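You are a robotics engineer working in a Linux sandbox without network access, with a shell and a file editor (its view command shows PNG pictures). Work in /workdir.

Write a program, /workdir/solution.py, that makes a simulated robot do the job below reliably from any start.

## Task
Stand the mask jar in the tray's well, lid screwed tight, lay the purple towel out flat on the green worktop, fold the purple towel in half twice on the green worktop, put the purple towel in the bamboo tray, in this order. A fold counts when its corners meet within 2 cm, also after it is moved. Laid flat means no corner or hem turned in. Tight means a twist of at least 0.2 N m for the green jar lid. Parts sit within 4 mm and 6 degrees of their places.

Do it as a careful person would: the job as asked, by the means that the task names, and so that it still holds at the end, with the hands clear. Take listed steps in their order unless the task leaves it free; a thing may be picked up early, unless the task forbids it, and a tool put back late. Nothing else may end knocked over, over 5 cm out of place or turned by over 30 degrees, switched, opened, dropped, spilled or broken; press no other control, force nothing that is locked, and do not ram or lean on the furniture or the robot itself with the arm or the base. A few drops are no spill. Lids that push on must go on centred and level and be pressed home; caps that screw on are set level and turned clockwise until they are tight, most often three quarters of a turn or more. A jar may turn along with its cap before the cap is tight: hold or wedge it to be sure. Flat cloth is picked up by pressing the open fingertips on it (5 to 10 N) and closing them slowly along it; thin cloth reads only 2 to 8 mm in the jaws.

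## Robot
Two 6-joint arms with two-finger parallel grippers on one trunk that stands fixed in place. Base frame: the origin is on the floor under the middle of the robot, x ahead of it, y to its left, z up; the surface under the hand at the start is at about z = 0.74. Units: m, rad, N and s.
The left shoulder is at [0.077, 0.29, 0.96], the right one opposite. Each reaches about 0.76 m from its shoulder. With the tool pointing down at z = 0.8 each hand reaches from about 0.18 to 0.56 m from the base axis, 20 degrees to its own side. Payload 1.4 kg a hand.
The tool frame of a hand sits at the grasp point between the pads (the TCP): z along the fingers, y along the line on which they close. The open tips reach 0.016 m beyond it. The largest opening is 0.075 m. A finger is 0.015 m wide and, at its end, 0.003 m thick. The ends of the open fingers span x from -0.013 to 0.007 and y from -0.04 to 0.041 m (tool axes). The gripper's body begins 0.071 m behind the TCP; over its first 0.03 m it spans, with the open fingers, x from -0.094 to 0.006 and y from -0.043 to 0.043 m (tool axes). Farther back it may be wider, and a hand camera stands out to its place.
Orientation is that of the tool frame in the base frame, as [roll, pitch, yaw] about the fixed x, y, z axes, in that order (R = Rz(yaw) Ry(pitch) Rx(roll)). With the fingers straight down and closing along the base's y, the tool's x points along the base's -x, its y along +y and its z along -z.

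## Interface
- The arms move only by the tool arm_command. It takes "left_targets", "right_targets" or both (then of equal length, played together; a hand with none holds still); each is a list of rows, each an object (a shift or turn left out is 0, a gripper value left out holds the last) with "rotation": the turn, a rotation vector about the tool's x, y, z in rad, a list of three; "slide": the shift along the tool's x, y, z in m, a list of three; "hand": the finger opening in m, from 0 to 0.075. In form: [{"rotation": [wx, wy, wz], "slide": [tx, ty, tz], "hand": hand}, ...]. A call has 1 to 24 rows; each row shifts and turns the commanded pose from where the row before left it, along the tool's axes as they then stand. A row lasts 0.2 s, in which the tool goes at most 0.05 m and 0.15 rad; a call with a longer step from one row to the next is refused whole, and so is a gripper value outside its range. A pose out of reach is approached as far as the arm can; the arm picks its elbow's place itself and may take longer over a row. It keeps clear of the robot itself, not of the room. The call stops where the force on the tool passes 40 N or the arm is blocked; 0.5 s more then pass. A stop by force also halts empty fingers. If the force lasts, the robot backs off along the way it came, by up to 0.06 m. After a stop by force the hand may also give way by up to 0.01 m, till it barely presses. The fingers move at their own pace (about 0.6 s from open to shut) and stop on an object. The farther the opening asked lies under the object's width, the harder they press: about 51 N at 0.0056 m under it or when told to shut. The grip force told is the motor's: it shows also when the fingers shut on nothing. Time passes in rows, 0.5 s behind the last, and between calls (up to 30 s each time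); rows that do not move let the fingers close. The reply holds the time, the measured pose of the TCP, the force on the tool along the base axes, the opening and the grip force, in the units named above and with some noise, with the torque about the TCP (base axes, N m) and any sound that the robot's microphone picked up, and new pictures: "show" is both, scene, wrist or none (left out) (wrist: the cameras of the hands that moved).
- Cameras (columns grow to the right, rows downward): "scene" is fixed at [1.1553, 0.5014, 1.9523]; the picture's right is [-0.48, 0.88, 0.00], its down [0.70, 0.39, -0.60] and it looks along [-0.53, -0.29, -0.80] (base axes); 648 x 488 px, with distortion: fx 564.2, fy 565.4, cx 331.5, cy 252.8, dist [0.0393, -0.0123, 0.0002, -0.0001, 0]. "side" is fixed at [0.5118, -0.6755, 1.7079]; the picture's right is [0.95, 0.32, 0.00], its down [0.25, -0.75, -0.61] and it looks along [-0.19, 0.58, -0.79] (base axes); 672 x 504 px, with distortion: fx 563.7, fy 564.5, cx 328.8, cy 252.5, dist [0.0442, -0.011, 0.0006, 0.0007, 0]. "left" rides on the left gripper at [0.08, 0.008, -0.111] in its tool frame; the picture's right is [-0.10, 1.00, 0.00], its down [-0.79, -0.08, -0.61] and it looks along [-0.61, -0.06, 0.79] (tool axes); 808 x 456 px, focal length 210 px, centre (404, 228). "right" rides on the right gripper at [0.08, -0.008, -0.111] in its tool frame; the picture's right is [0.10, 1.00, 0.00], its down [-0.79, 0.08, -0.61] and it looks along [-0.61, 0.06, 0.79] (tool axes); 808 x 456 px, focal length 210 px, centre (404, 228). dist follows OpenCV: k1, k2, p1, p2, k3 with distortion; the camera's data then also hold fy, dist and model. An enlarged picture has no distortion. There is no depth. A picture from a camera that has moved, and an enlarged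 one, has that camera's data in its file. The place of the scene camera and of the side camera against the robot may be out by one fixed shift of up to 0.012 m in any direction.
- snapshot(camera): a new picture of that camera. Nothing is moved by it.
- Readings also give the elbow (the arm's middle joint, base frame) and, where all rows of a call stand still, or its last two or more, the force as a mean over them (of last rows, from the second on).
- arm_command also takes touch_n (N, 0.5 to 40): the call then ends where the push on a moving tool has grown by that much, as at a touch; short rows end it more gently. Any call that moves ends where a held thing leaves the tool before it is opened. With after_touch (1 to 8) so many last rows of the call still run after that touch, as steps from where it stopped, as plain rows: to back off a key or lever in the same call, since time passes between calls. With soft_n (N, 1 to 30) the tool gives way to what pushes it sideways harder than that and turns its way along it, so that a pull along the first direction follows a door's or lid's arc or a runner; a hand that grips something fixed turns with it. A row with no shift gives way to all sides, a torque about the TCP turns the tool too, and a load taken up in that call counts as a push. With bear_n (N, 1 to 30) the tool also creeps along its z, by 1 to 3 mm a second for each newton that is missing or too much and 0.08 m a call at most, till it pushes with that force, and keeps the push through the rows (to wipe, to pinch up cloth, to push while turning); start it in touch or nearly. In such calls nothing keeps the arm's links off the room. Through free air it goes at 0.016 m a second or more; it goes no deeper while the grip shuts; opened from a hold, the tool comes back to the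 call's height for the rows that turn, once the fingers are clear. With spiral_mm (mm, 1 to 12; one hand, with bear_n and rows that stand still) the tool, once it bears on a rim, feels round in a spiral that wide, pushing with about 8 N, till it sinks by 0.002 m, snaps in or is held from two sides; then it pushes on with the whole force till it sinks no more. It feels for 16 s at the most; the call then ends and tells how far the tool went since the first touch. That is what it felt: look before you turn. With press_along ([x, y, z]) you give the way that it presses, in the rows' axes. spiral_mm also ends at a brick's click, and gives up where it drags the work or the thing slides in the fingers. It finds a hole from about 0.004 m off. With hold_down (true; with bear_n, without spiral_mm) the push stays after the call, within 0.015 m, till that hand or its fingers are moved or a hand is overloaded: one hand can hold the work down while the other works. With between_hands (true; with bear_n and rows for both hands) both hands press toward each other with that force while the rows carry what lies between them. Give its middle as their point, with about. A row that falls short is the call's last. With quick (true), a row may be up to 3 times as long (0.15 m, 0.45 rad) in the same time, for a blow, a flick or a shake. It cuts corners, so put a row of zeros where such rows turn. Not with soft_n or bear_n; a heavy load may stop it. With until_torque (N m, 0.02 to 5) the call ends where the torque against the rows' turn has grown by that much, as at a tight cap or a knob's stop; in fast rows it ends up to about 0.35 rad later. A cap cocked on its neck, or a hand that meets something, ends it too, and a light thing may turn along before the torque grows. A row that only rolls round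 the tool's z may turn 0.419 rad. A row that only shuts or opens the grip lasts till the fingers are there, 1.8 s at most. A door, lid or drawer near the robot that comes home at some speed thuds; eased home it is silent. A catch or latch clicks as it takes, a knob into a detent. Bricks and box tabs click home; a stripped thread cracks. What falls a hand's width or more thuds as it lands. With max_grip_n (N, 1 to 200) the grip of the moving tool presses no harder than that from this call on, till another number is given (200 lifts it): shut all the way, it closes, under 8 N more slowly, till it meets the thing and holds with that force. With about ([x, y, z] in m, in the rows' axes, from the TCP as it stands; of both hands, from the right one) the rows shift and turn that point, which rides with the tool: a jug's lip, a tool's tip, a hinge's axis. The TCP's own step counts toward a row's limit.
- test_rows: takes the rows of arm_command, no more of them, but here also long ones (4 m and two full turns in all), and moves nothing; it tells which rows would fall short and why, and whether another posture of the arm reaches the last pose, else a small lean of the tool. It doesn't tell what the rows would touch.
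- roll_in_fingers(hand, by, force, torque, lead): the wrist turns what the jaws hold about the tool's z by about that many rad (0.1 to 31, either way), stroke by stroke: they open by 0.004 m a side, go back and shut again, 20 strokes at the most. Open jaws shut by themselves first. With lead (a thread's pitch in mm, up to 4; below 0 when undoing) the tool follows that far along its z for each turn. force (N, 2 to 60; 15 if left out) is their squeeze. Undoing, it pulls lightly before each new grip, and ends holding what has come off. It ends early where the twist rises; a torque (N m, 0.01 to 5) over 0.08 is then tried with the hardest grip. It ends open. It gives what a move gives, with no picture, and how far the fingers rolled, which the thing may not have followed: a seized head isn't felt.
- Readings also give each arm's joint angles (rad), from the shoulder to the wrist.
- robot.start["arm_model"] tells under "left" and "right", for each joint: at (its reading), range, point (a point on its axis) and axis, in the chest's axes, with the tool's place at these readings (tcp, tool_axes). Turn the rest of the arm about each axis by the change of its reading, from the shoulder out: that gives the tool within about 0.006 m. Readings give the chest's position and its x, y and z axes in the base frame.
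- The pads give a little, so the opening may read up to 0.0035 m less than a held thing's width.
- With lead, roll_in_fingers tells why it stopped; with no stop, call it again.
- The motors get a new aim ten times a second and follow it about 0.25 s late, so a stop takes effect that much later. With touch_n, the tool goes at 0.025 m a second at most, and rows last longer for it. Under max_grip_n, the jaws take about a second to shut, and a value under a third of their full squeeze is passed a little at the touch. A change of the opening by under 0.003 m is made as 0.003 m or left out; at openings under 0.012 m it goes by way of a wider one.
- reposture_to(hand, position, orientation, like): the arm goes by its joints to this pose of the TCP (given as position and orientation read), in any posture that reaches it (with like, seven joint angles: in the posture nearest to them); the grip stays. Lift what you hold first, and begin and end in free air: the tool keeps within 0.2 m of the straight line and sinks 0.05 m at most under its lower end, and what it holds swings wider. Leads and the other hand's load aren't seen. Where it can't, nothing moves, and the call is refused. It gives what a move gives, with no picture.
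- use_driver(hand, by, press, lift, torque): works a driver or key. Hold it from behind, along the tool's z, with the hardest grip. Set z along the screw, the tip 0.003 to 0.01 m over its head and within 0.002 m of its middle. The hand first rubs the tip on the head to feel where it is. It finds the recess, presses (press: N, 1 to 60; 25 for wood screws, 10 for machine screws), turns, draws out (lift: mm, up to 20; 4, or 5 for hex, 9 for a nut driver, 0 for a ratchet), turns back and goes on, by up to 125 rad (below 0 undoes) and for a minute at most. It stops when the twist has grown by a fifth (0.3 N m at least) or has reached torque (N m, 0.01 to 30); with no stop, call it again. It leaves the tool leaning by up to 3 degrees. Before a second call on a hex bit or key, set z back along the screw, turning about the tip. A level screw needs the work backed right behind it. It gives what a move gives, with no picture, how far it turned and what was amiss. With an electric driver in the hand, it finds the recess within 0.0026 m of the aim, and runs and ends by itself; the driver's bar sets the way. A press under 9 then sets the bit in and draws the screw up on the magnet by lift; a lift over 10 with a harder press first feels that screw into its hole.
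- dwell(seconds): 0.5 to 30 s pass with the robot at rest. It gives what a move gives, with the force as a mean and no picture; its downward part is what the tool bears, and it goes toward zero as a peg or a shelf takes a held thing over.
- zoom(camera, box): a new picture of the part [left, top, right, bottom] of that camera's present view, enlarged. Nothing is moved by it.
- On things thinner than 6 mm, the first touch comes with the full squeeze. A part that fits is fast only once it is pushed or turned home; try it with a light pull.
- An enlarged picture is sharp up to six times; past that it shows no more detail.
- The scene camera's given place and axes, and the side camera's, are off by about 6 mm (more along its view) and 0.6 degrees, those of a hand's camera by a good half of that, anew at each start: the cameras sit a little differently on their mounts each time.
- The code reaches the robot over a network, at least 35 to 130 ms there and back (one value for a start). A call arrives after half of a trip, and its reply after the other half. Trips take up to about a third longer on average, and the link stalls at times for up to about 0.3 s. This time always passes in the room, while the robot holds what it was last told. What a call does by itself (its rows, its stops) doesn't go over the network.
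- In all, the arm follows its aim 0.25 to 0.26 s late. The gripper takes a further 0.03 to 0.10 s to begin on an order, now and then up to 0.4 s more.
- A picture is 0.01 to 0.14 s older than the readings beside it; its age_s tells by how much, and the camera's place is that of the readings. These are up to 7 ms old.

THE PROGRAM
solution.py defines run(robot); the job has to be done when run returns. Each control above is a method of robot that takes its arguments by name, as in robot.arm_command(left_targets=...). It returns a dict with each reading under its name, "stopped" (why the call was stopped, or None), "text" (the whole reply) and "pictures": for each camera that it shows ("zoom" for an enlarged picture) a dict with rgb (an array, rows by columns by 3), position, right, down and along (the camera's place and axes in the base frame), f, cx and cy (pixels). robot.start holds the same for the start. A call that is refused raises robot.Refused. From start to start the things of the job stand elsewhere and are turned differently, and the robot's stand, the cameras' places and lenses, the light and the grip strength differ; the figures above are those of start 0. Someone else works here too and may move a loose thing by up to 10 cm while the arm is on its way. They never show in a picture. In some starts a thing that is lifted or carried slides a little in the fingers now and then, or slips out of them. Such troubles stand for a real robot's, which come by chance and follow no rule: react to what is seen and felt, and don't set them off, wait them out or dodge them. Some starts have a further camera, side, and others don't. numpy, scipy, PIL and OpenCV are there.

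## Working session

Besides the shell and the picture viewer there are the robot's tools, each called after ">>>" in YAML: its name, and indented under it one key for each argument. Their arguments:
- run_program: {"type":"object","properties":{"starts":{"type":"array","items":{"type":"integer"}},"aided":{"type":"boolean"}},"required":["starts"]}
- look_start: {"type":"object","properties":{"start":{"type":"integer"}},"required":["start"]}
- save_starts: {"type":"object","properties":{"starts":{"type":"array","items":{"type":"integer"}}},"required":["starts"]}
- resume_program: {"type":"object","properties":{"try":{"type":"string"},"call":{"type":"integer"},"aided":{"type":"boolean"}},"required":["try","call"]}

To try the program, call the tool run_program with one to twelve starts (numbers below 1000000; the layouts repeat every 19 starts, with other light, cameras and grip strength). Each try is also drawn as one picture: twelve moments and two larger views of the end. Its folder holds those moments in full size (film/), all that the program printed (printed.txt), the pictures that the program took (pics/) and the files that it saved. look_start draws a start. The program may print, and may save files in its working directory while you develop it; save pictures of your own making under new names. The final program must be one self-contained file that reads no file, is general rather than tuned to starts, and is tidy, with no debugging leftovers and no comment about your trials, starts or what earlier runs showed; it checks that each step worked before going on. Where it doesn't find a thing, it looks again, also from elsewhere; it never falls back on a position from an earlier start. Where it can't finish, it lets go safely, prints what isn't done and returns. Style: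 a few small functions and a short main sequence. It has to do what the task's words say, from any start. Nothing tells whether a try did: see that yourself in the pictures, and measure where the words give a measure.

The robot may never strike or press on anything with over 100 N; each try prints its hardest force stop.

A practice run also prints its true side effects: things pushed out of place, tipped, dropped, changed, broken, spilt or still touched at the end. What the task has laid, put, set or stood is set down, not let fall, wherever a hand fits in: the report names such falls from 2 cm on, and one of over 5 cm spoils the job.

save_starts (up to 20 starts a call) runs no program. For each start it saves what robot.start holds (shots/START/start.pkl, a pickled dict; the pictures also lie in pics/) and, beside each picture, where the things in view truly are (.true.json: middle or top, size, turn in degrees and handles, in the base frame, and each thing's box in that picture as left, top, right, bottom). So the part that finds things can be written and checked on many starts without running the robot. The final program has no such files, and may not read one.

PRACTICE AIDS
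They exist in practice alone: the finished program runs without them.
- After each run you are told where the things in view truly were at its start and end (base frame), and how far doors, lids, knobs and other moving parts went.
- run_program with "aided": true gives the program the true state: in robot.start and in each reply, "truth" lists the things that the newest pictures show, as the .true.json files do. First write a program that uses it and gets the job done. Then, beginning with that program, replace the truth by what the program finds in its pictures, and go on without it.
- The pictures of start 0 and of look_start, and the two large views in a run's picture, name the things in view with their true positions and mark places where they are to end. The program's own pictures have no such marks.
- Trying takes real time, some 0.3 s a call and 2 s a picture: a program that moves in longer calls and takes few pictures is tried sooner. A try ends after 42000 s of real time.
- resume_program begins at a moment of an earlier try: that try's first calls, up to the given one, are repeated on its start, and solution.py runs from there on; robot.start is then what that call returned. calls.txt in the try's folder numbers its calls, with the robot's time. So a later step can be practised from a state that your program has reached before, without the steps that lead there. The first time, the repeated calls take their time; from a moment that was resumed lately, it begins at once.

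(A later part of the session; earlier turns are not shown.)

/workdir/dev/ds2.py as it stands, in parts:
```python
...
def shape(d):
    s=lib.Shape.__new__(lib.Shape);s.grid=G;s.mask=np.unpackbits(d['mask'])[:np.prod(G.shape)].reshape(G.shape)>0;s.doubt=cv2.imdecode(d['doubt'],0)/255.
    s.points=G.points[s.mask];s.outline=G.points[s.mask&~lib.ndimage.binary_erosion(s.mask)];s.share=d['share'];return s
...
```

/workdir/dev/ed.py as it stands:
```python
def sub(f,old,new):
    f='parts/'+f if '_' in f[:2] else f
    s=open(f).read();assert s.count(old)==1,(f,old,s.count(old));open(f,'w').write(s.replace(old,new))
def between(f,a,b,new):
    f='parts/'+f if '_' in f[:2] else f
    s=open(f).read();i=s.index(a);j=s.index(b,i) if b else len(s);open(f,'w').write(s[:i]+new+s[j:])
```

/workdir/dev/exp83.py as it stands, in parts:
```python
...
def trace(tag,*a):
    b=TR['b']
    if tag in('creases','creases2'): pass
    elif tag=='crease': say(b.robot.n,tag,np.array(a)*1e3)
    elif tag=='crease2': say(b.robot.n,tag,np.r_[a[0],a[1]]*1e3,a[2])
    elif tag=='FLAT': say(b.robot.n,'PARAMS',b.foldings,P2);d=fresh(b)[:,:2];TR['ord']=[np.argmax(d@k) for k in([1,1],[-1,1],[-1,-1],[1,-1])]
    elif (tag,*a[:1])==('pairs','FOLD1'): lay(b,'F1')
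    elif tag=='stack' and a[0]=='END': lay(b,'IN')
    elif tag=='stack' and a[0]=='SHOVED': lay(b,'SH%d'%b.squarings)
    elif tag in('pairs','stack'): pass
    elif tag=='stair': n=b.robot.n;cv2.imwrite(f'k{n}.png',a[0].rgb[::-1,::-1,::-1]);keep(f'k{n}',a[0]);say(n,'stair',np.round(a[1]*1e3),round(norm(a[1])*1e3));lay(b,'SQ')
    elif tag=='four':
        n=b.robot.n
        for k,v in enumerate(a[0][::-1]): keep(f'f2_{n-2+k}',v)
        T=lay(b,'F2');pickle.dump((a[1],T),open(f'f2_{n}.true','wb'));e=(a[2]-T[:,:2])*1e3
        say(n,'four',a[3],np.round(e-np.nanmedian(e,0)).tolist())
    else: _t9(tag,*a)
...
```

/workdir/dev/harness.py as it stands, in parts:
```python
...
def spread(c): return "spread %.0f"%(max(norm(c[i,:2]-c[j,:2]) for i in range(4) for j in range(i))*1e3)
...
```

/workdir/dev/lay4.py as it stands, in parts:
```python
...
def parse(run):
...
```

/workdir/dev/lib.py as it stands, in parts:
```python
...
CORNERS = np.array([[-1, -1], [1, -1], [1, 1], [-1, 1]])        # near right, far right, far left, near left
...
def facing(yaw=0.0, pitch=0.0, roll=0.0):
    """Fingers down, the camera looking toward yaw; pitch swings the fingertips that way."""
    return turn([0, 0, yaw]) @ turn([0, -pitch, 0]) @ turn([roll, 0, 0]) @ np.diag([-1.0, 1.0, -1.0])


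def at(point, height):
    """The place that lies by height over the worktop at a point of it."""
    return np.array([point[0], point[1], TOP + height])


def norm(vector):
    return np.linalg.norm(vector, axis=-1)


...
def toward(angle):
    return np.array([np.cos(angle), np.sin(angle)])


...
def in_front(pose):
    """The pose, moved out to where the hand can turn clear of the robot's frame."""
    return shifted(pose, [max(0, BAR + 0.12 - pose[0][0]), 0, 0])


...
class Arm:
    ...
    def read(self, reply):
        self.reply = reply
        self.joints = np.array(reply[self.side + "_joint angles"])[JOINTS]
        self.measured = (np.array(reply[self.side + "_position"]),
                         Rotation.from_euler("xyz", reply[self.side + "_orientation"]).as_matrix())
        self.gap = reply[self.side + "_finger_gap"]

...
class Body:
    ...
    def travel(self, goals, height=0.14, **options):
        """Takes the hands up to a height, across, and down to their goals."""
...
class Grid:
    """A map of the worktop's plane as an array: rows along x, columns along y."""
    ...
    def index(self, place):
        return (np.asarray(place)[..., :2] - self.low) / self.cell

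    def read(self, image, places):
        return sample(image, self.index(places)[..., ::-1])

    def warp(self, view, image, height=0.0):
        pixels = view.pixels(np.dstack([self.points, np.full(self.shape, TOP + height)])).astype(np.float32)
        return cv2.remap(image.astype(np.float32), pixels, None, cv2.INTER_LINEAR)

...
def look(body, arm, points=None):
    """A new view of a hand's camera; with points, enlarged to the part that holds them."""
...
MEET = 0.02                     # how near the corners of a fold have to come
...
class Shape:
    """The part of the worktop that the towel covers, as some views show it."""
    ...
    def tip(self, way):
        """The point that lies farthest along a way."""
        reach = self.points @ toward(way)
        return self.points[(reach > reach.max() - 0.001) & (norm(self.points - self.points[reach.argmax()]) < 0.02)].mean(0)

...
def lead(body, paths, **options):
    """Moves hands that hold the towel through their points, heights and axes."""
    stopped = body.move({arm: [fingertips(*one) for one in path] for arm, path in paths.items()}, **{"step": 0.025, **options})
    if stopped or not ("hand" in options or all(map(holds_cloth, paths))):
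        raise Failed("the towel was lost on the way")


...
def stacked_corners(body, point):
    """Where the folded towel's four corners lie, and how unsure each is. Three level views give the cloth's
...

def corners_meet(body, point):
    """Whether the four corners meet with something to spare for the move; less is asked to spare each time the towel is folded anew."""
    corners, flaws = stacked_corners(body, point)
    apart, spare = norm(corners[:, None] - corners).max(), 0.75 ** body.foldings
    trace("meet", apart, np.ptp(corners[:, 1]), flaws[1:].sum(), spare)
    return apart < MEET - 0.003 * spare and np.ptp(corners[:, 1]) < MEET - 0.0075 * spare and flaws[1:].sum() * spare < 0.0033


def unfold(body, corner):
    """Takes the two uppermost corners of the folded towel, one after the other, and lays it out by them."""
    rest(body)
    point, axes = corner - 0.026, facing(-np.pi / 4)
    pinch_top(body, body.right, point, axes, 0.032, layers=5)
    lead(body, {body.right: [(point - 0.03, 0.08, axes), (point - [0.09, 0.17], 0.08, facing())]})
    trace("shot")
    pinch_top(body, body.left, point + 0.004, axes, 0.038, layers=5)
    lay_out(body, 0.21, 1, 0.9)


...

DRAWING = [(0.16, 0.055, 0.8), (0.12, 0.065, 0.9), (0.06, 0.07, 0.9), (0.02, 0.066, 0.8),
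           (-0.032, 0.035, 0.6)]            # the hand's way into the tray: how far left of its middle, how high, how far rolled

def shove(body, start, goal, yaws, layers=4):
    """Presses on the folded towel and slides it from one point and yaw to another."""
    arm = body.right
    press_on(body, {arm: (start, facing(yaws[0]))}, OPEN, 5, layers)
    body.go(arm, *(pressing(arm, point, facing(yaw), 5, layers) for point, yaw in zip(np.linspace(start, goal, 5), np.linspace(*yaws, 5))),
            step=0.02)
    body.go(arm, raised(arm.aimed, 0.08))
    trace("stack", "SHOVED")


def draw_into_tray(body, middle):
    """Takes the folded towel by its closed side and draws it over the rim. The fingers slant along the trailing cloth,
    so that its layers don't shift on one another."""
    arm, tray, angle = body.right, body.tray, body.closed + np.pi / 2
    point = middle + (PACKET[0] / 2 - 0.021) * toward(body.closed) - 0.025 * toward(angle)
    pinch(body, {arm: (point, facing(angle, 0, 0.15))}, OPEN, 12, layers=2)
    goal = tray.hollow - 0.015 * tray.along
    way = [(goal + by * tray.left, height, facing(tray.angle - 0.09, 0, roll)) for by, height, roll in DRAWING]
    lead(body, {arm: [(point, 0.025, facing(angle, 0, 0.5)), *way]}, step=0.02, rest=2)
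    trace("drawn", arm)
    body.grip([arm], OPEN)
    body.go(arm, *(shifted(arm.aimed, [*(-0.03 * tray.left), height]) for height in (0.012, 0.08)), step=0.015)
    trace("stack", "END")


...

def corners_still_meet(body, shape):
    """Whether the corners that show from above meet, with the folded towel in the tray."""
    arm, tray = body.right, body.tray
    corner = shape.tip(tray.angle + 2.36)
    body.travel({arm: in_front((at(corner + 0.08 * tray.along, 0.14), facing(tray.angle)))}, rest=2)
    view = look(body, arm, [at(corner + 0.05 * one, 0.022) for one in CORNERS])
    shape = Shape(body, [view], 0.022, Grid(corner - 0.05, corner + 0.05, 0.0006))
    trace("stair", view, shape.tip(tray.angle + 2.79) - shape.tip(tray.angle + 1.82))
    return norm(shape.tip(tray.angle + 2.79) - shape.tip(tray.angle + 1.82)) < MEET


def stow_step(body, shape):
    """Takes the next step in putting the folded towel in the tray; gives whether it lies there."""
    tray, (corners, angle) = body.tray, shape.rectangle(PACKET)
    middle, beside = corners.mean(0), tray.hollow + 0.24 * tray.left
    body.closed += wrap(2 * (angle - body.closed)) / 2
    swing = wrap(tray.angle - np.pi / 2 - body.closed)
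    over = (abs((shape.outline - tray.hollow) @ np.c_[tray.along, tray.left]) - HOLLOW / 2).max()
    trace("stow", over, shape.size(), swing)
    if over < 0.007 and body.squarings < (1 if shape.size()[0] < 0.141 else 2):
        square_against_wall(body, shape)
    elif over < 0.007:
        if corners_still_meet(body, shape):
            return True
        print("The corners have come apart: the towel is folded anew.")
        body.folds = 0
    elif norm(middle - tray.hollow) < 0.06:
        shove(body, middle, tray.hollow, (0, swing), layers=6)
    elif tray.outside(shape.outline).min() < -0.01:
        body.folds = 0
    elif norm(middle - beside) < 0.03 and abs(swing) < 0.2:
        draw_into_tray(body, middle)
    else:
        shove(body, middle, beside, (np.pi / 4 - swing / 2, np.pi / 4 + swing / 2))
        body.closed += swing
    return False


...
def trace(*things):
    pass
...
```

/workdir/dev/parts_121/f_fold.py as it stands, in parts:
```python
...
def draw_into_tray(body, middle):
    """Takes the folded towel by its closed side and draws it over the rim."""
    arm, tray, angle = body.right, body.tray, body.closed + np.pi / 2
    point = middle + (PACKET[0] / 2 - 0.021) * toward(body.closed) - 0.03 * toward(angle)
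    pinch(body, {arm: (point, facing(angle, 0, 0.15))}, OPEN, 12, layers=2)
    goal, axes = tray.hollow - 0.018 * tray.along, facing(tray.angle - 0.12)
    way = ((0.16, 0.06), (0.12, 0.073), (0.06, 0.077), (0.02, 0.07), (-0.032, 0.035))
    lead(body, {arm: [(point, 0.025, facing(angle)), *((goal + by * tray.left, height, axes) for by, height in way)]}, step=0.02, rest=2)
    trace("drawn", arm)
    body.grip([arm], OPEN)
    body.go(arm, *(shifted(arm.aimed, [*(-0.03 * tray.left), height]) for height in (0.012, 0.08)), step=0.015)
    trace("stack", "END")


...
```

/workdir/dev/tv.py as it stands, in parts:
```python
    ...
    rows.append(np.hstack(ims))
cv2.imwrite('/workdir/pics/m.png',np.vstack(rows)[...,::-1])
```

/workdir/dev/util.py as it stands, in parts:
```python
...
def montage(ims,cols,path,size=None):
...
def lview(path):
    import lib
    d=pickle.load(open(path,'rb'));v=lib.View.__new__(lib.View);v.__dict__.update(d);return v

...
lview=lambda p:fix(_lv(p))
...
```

```bash
cd /workdir/dev; sed -n 50,70p util.py; cat > v36.py <<'E'
import sys,glob,types
from util import *
from lib import *
from lay4 import parse,spread
b=types.SimpleNamespace(worktop=types.SimpleNamespace(room=lambda p:np.ones(p.shape[:-1])))
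def top_edge(view, shape, tip):
    light = np.log(shape.grid.warp(view, view.rgb.sum(2), 0.028) + 1)
    rise = ndimage.gaussian_filter(light, 1.5, order=(1, 0)) * ndimage.binary_erosion(shape.mask, iterations=5)
    inward = np.linspace(0.008, 0.04, 30)[:, None]
    lines = [(shape.grid.read(rise, tip + [step, 0] + inward * [slant, -1]).mean(), step, slant)
             for step in np.arange(0, 0.045, 0.0005) for slant in np.arange(-0.5, 0.5, 0.02)]
    return max(lines)
ims=[]
for run in sys.argv[1:]:
  for c in parse(run):
    if 'SQ' not in c or 'stair' not in c: continue
    v=lview(f"/workdir/runs/{run}_start{c['d']}/k{c['nSQ']-1}.view");v.arm=types.SimpleNamespace(colour=v.colour)
    P=c['SQ']/1e3
    corner=P[np.argmax(P[:,1]-P[:,0]),:2]
    s=Shape(b,[v],0.022,Grid(corner-0.05,corner+0.05,0.0006))
    t1,t2=s.tip(2.79),s.tip(1.82)
    r=top_edge(v,s,t1)
    print(c['d'],c['nSQ'],'spread %2d'%spread(c['SQ']),'true step %2d'%(c['SQ'][3,0]-c['SQ'][:,0].min()),'meas %4.1f'%(r[1]*1e3),'score %.3f'%r[0],c['stair'],(t1*1e3-c['SQ'][c['SQ'][:,0].argmin(),:2]).round())
    I=np.ascontiguousarray(s.grid.warp(v,v.rgb,0.028).astype(np.uint8));I=cv2.resize(I,None,fx=1.5,fy=1.5)
    for p in (t1,t2,t1+[r[1],0],t1+[r[1],0]+0.04*np.array([r[2],-1])): cv2.circle(I,tuple((s.grid.index(p)[::-1]*1.5).astype(int).tolist()),3,(255,255,0),1)
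    ims.append(I[::-1,::-1])
montage(ims,6,'/workdir/pics/m.png')
E
python3 v36.py 131
```

```text
def fix(v):
    v.arm=types.SimpleNamespace(side=v.arm,colour=v.colour);v.focal=float(np.ravel(v.focal)[0]);return v
_lv,_lvs=lview,lviews
lview=lambda p:fix(_lv(p))
def lviews(p):
    import lib
    vs=[fix(v) for v in _lvs(p)]
    if p.endswith('/views.pkl'):
      for s in('left','right'):
        c=lib.worktop_colour([v for v in vs if v.arm.side==s])
        for v in vs:
            if v.arm.side==s: v.arm.colour=c
      vs.sort(key=lambda v:v.arm.side)
    return vs
314 388 spread 32 true step 13 meas 11.5 score 0.104 [-14.  -9.] 17 [-1. -1.]
314 756 spread 16 true step 12 meas 12.5 score 0.110 [-2. -1.] 3 [-2. -0.]
317 310 spread 14 true step 14 meas 11.0 score 0.101 [-2. -3.] 4 [3. 8.]
317 592 spread 18 true step 12 meas 11.5 score 0.137 [-18.  -6.] 19 [1. 1.]
318 595 spread 14 true step 14 meas 13.0 score 0.154 [-10. -13.] 17 [0. 0.]
319 371 spread 13 true step 13 meas 10.5 score 0.137 [-3. -2.] 4 [-2. -2.]
319 616 spread 24 true step  7 meas  5.0 score 0.140 [-24. -11.] 26 [-1. -1.]
319 881 spread 16 true step 16 meas 15.5 score 0.138 [-11.  -4.] 12 [-2. -2.]
320 350 spread 16 true step 16 meas 15.5 score 0.157 [-12.  -6.] 14 [0. 0.]
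320 944 spread 11 true step 11 meas  9.0 score 0.156 [-9. -7.] 11 [0. 0.]
321 359 spread 10 true step 10 meas 10.0 score 0.132 [-5. -3.] 6 [1. 1.]
321 587 spread 16 true step 14 meas 13.5 score 0.155 [-16. -11.] 19 [ 1. -1.]
322 707 spread 17 true step  6 meas  6.0 score 0.112 [-20.  -7.] 21 [0. 1.]
322 954 spread 14 true step  4 meas  3.5 score 0.128 [-5. -3.] 6 [1. 1.]
323 908 spread 36 true step 12 meas 10.5 score 0.142 [-15. -11.] 19 [-1. -1.]
324 566 spread 13 true step 12 meas 10.0 score 0.100 [-6. -7.] 9 [2. 0.]
325 781 spread 24 true step 24 meas 13.5 score 0.142 [-2. -3.] 4 [0. 1.]
326 403 spread 10 true step 10 meas 10.5 score 0.093 [-5. -3.] 6 [-0.  2.]
326 610 spread 12 true step  6 meas  4.0 score 0.111 [-12.  -7.] 14 [-1. -1.]
327 451 spread 18 true step 11 meas 13.0 score 0.094 [-15. -17.] 23 [-0.  0.]
327 766 spread 20 true step 20 meas 19.5 score 0.097 [-13.  -9.] 16 [-0. -1.]
```

View /workdir/pics/m.png

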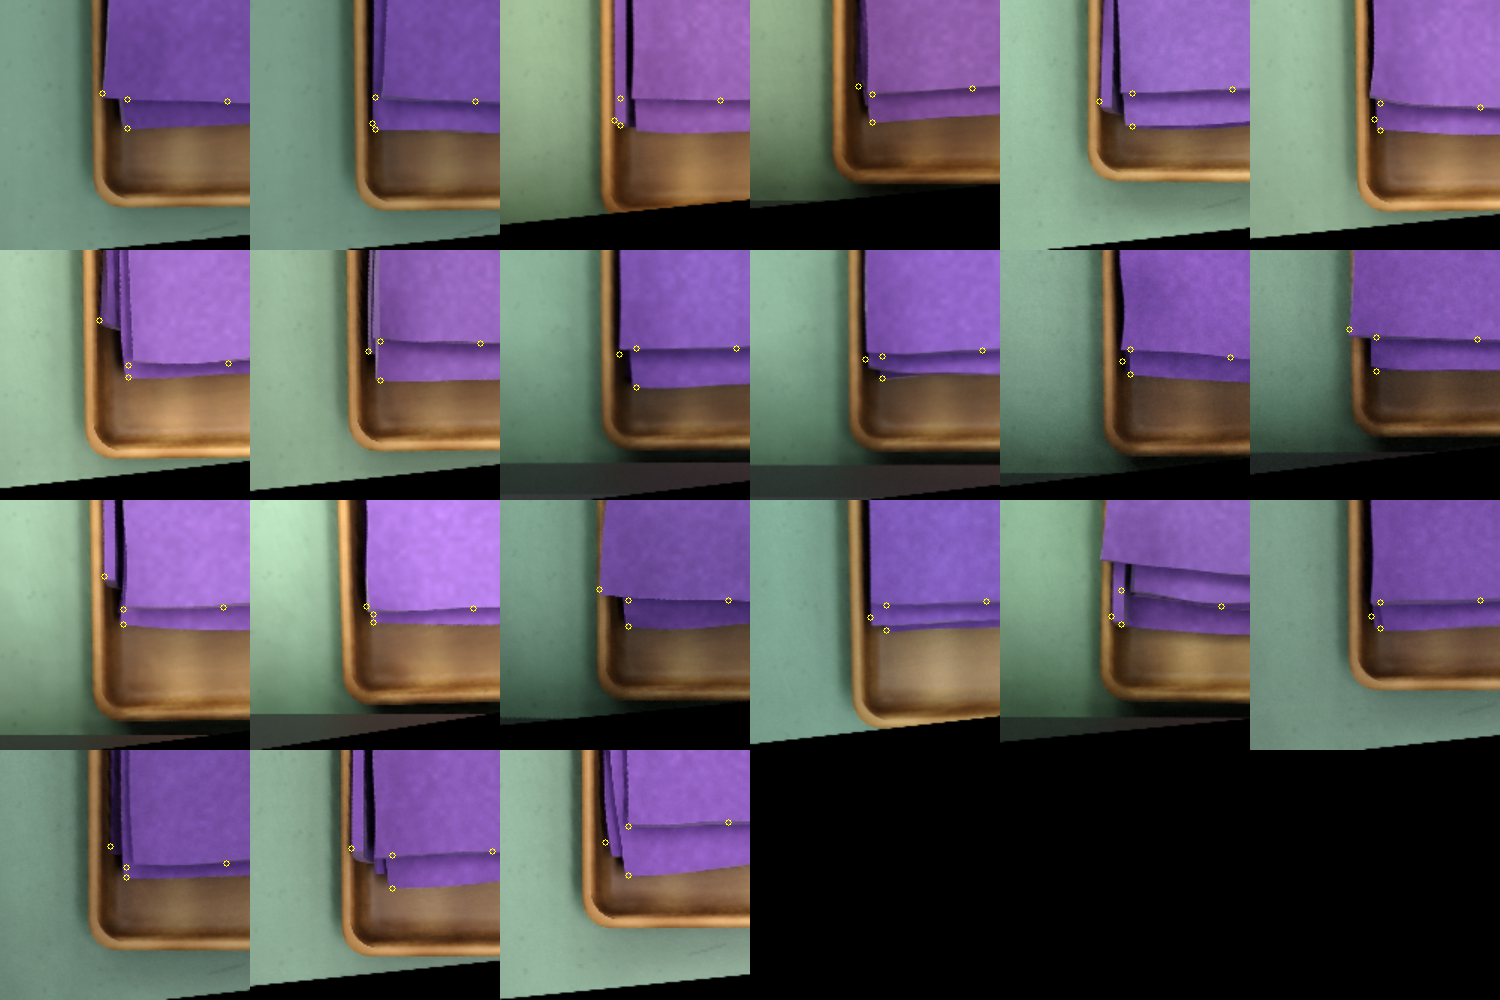

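```bash
cd /workdir/dev; cp -r parts parts_131; cat > e_.py <<'E'
from ed import *
F="f_fold.py"
between(F,"DRAWING = [","def shove(",'''DRAWING = [(0.16, 0.06), (0.12, 0.073), (0.06, 0.077), (0.02, 0.07),
           (-0.032, 0.035)]         # the hand's way into the tray: how far left of its middle, and how high


''')
sub(F,'''    """Takes the folded towel by its closed side and draws it over the rim. The fingers slant along the trailing cloth,
    so that its layers don't shift on one another."""''','''    """Takes the folded towel by its closed side and draws it over the rim."""''')
sub(F,"toward(body.closed) - 0.025 * toward(angle)","toward(body.closed) - 0.03 * toward(angle)")
sub(F,'''    goal = tray.hollow - 0.015 * tray.along
    way = [(goal + by * tray.left, height, facing(tray.angle - 0.09, 0, roll)) for by, height, roll in DRAWING]
    lead(body, {arm: [(point, 0.025, facing(angle, 0, 0.5)), *way]}, step=0.02, rest=2)
''','''    goal = tray.hollow - 0.018 * tray.along
    way = [(goal + by * tray.left, height, facing(tray.angle - 0.12)) for by, height in DRAWING]
    lead(body, {arm: [(point, 0.025, facing(angle)), *way]}, step=0.02, rest=2)
''')
between(F,"def corners_still_meet(","def stow_step(",'''def setback(view, shape, tip):
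    """How far the top layer's edge lies ahead of the nearest corner. Each edge shows as a line along which its shadow ends."""
    light = np.log(shape.grid.warp(view, view.rgb.sum(2), 0.028) + 1)
    rise = ndimage.gaussian_filter(light, 1.5, order=(1, 0)) * ndimage.binary_erosion(shape.mask, iterations=5)
    lines = np.array([np.outer(np.linspace(0.008, 0.04, 30), [slant, -1]) for slant in np.arange(-0.5, 0.5, 0.02)])
    steps = np.arange(0, 0.04, 0.0005)
    rises = np.array([shape.grid.read(rise, tip + [step, 0] + lines).mean(1).max() for step in steps])
    return steps[(rises > 0.045) & (rises == ndimage.maximum_filter1d(rises, 15))].max(initial=0)


def corners_still_meet(body, shape):
    """Whether the corners that show from above meet, with the folded towel in the tray."""
    arm, tray = body.right, body.tray
    corner = shape.tip(tray.angle + 2.36)
    body.travel({arm: in_front((at(corner + 0.08 * tray.along, 0.14), facing(tray.angle)))}, rest=2)
    view = look(body, arm, [at(corner + 0.05 * one, 0.022) for one in CORNERS])
    shape = Shape(body, [view], 0.022, Grid(corner - 0.05, corner + 0.05, 0.0006))
    nearest, leftmost = shape.tip(tray.angle + 2.79), shape.tip(tray.angle + 1.82)
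    trace("stair", view, nearest - leftmost, setback(view, shape, nearest))
    return max(norm(nearest - leftmost) - 0.001, setback(view, shape, nearest) + 0.003) < MEET


''')
between(F,"def corners_meet(","def unfold(",'''def corners_meet(body, point):
    """Whether the four corners meet with something to spare for the move; less is asked to spare each time the towel is folded anew."""
    corners, flaws = stacked_corners(body, point)
    apart, spare = norm(corners[:, None] - corners).max(), 0.85 ** body.foldings
    trace("meet", apart, np.ptp(corners[:, 1]), flaws[1:].sum(), spare)
    return apart < MEET - 0.003 * spare and np.ptp(corners[:, 1]) < MEET - 0.007 * spare and flaws[1:].sum() * spare ** 2 < 0.0034


''')
E
python3 e_.py; sed -n '/^DRAWING/,/^def shove/p' parts/f_fold.py
sed -i "s/round(norm(a\[1\])\*1e3));lay/round(norm(a[1])*1e3),round(a[2]*1e3,1));lay/" exp83.py
python3 build.py final; python3 lint.py; cat > t_.py <<'E'
import sys,glob,types
from util import *
from lib import *
from lay4 import parse,spread
b=types.SimpleNamespace(worktop=types.SimpleNamespace(room=lambda p:np.ones(p.shape[:-1])))
for c in parse('131'):
    if 'SQ' not in c or 'stair' not in c: continue
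    v=lview(f"/workdir/runs/131_start{c['d']}/k{c['nSQ']-1}.view")
    P=c['SQ']/1e3
    corner=P[np.argmax(P[:,1]-P[:,0]),:2]
    s=Shape(b,[v],0.022,Grid(corner-0.05,corner+0.05,0.0006))
    print(int(c['SQ'][3,0]-c['SQ'][:,0].min()),round(setback(v,s,s.tip(2.79))*1e3,1),end=' | ')
E
python3 t_.py
```

```text
DRAWING = [(0.16, 0.06), (0.12, 0.073), (0.06, 0.077), (0.02, 0.07),
           (-0.032, 0.035)]         # the hand's way into the tray: how far left of its middle, and how high


def shove(body, start, goal, yaws, layers=4):
unused globals ['run']
unused attrs set()
send UNDEFINED {'refusal'}
calibrate long 61
persist UNDEFINED {'mishap'}
1858 lines; >130: 17 max 146 functions 194
13 11.5 | 12 12.5 | 14 11.0 | 12 11.5 | 14 13.0 | 13 10.5 | 7 5.0 | 16 15.5 | 16 15.5 | 11 9.0 | 10 10.0 | 14 13.5 | 6 6.0 | 4 3.5 | 12 10.5 | 12 10.0 | 24 24.5 | 10 10.5 | 6 4.0 | 11 13.0 | 20 19.5 | 
```

```bash
cd /workdir; grep -c "trace\|truth" solution.py; cp -r dev/parts dev/parts_132
```

```text
0
```

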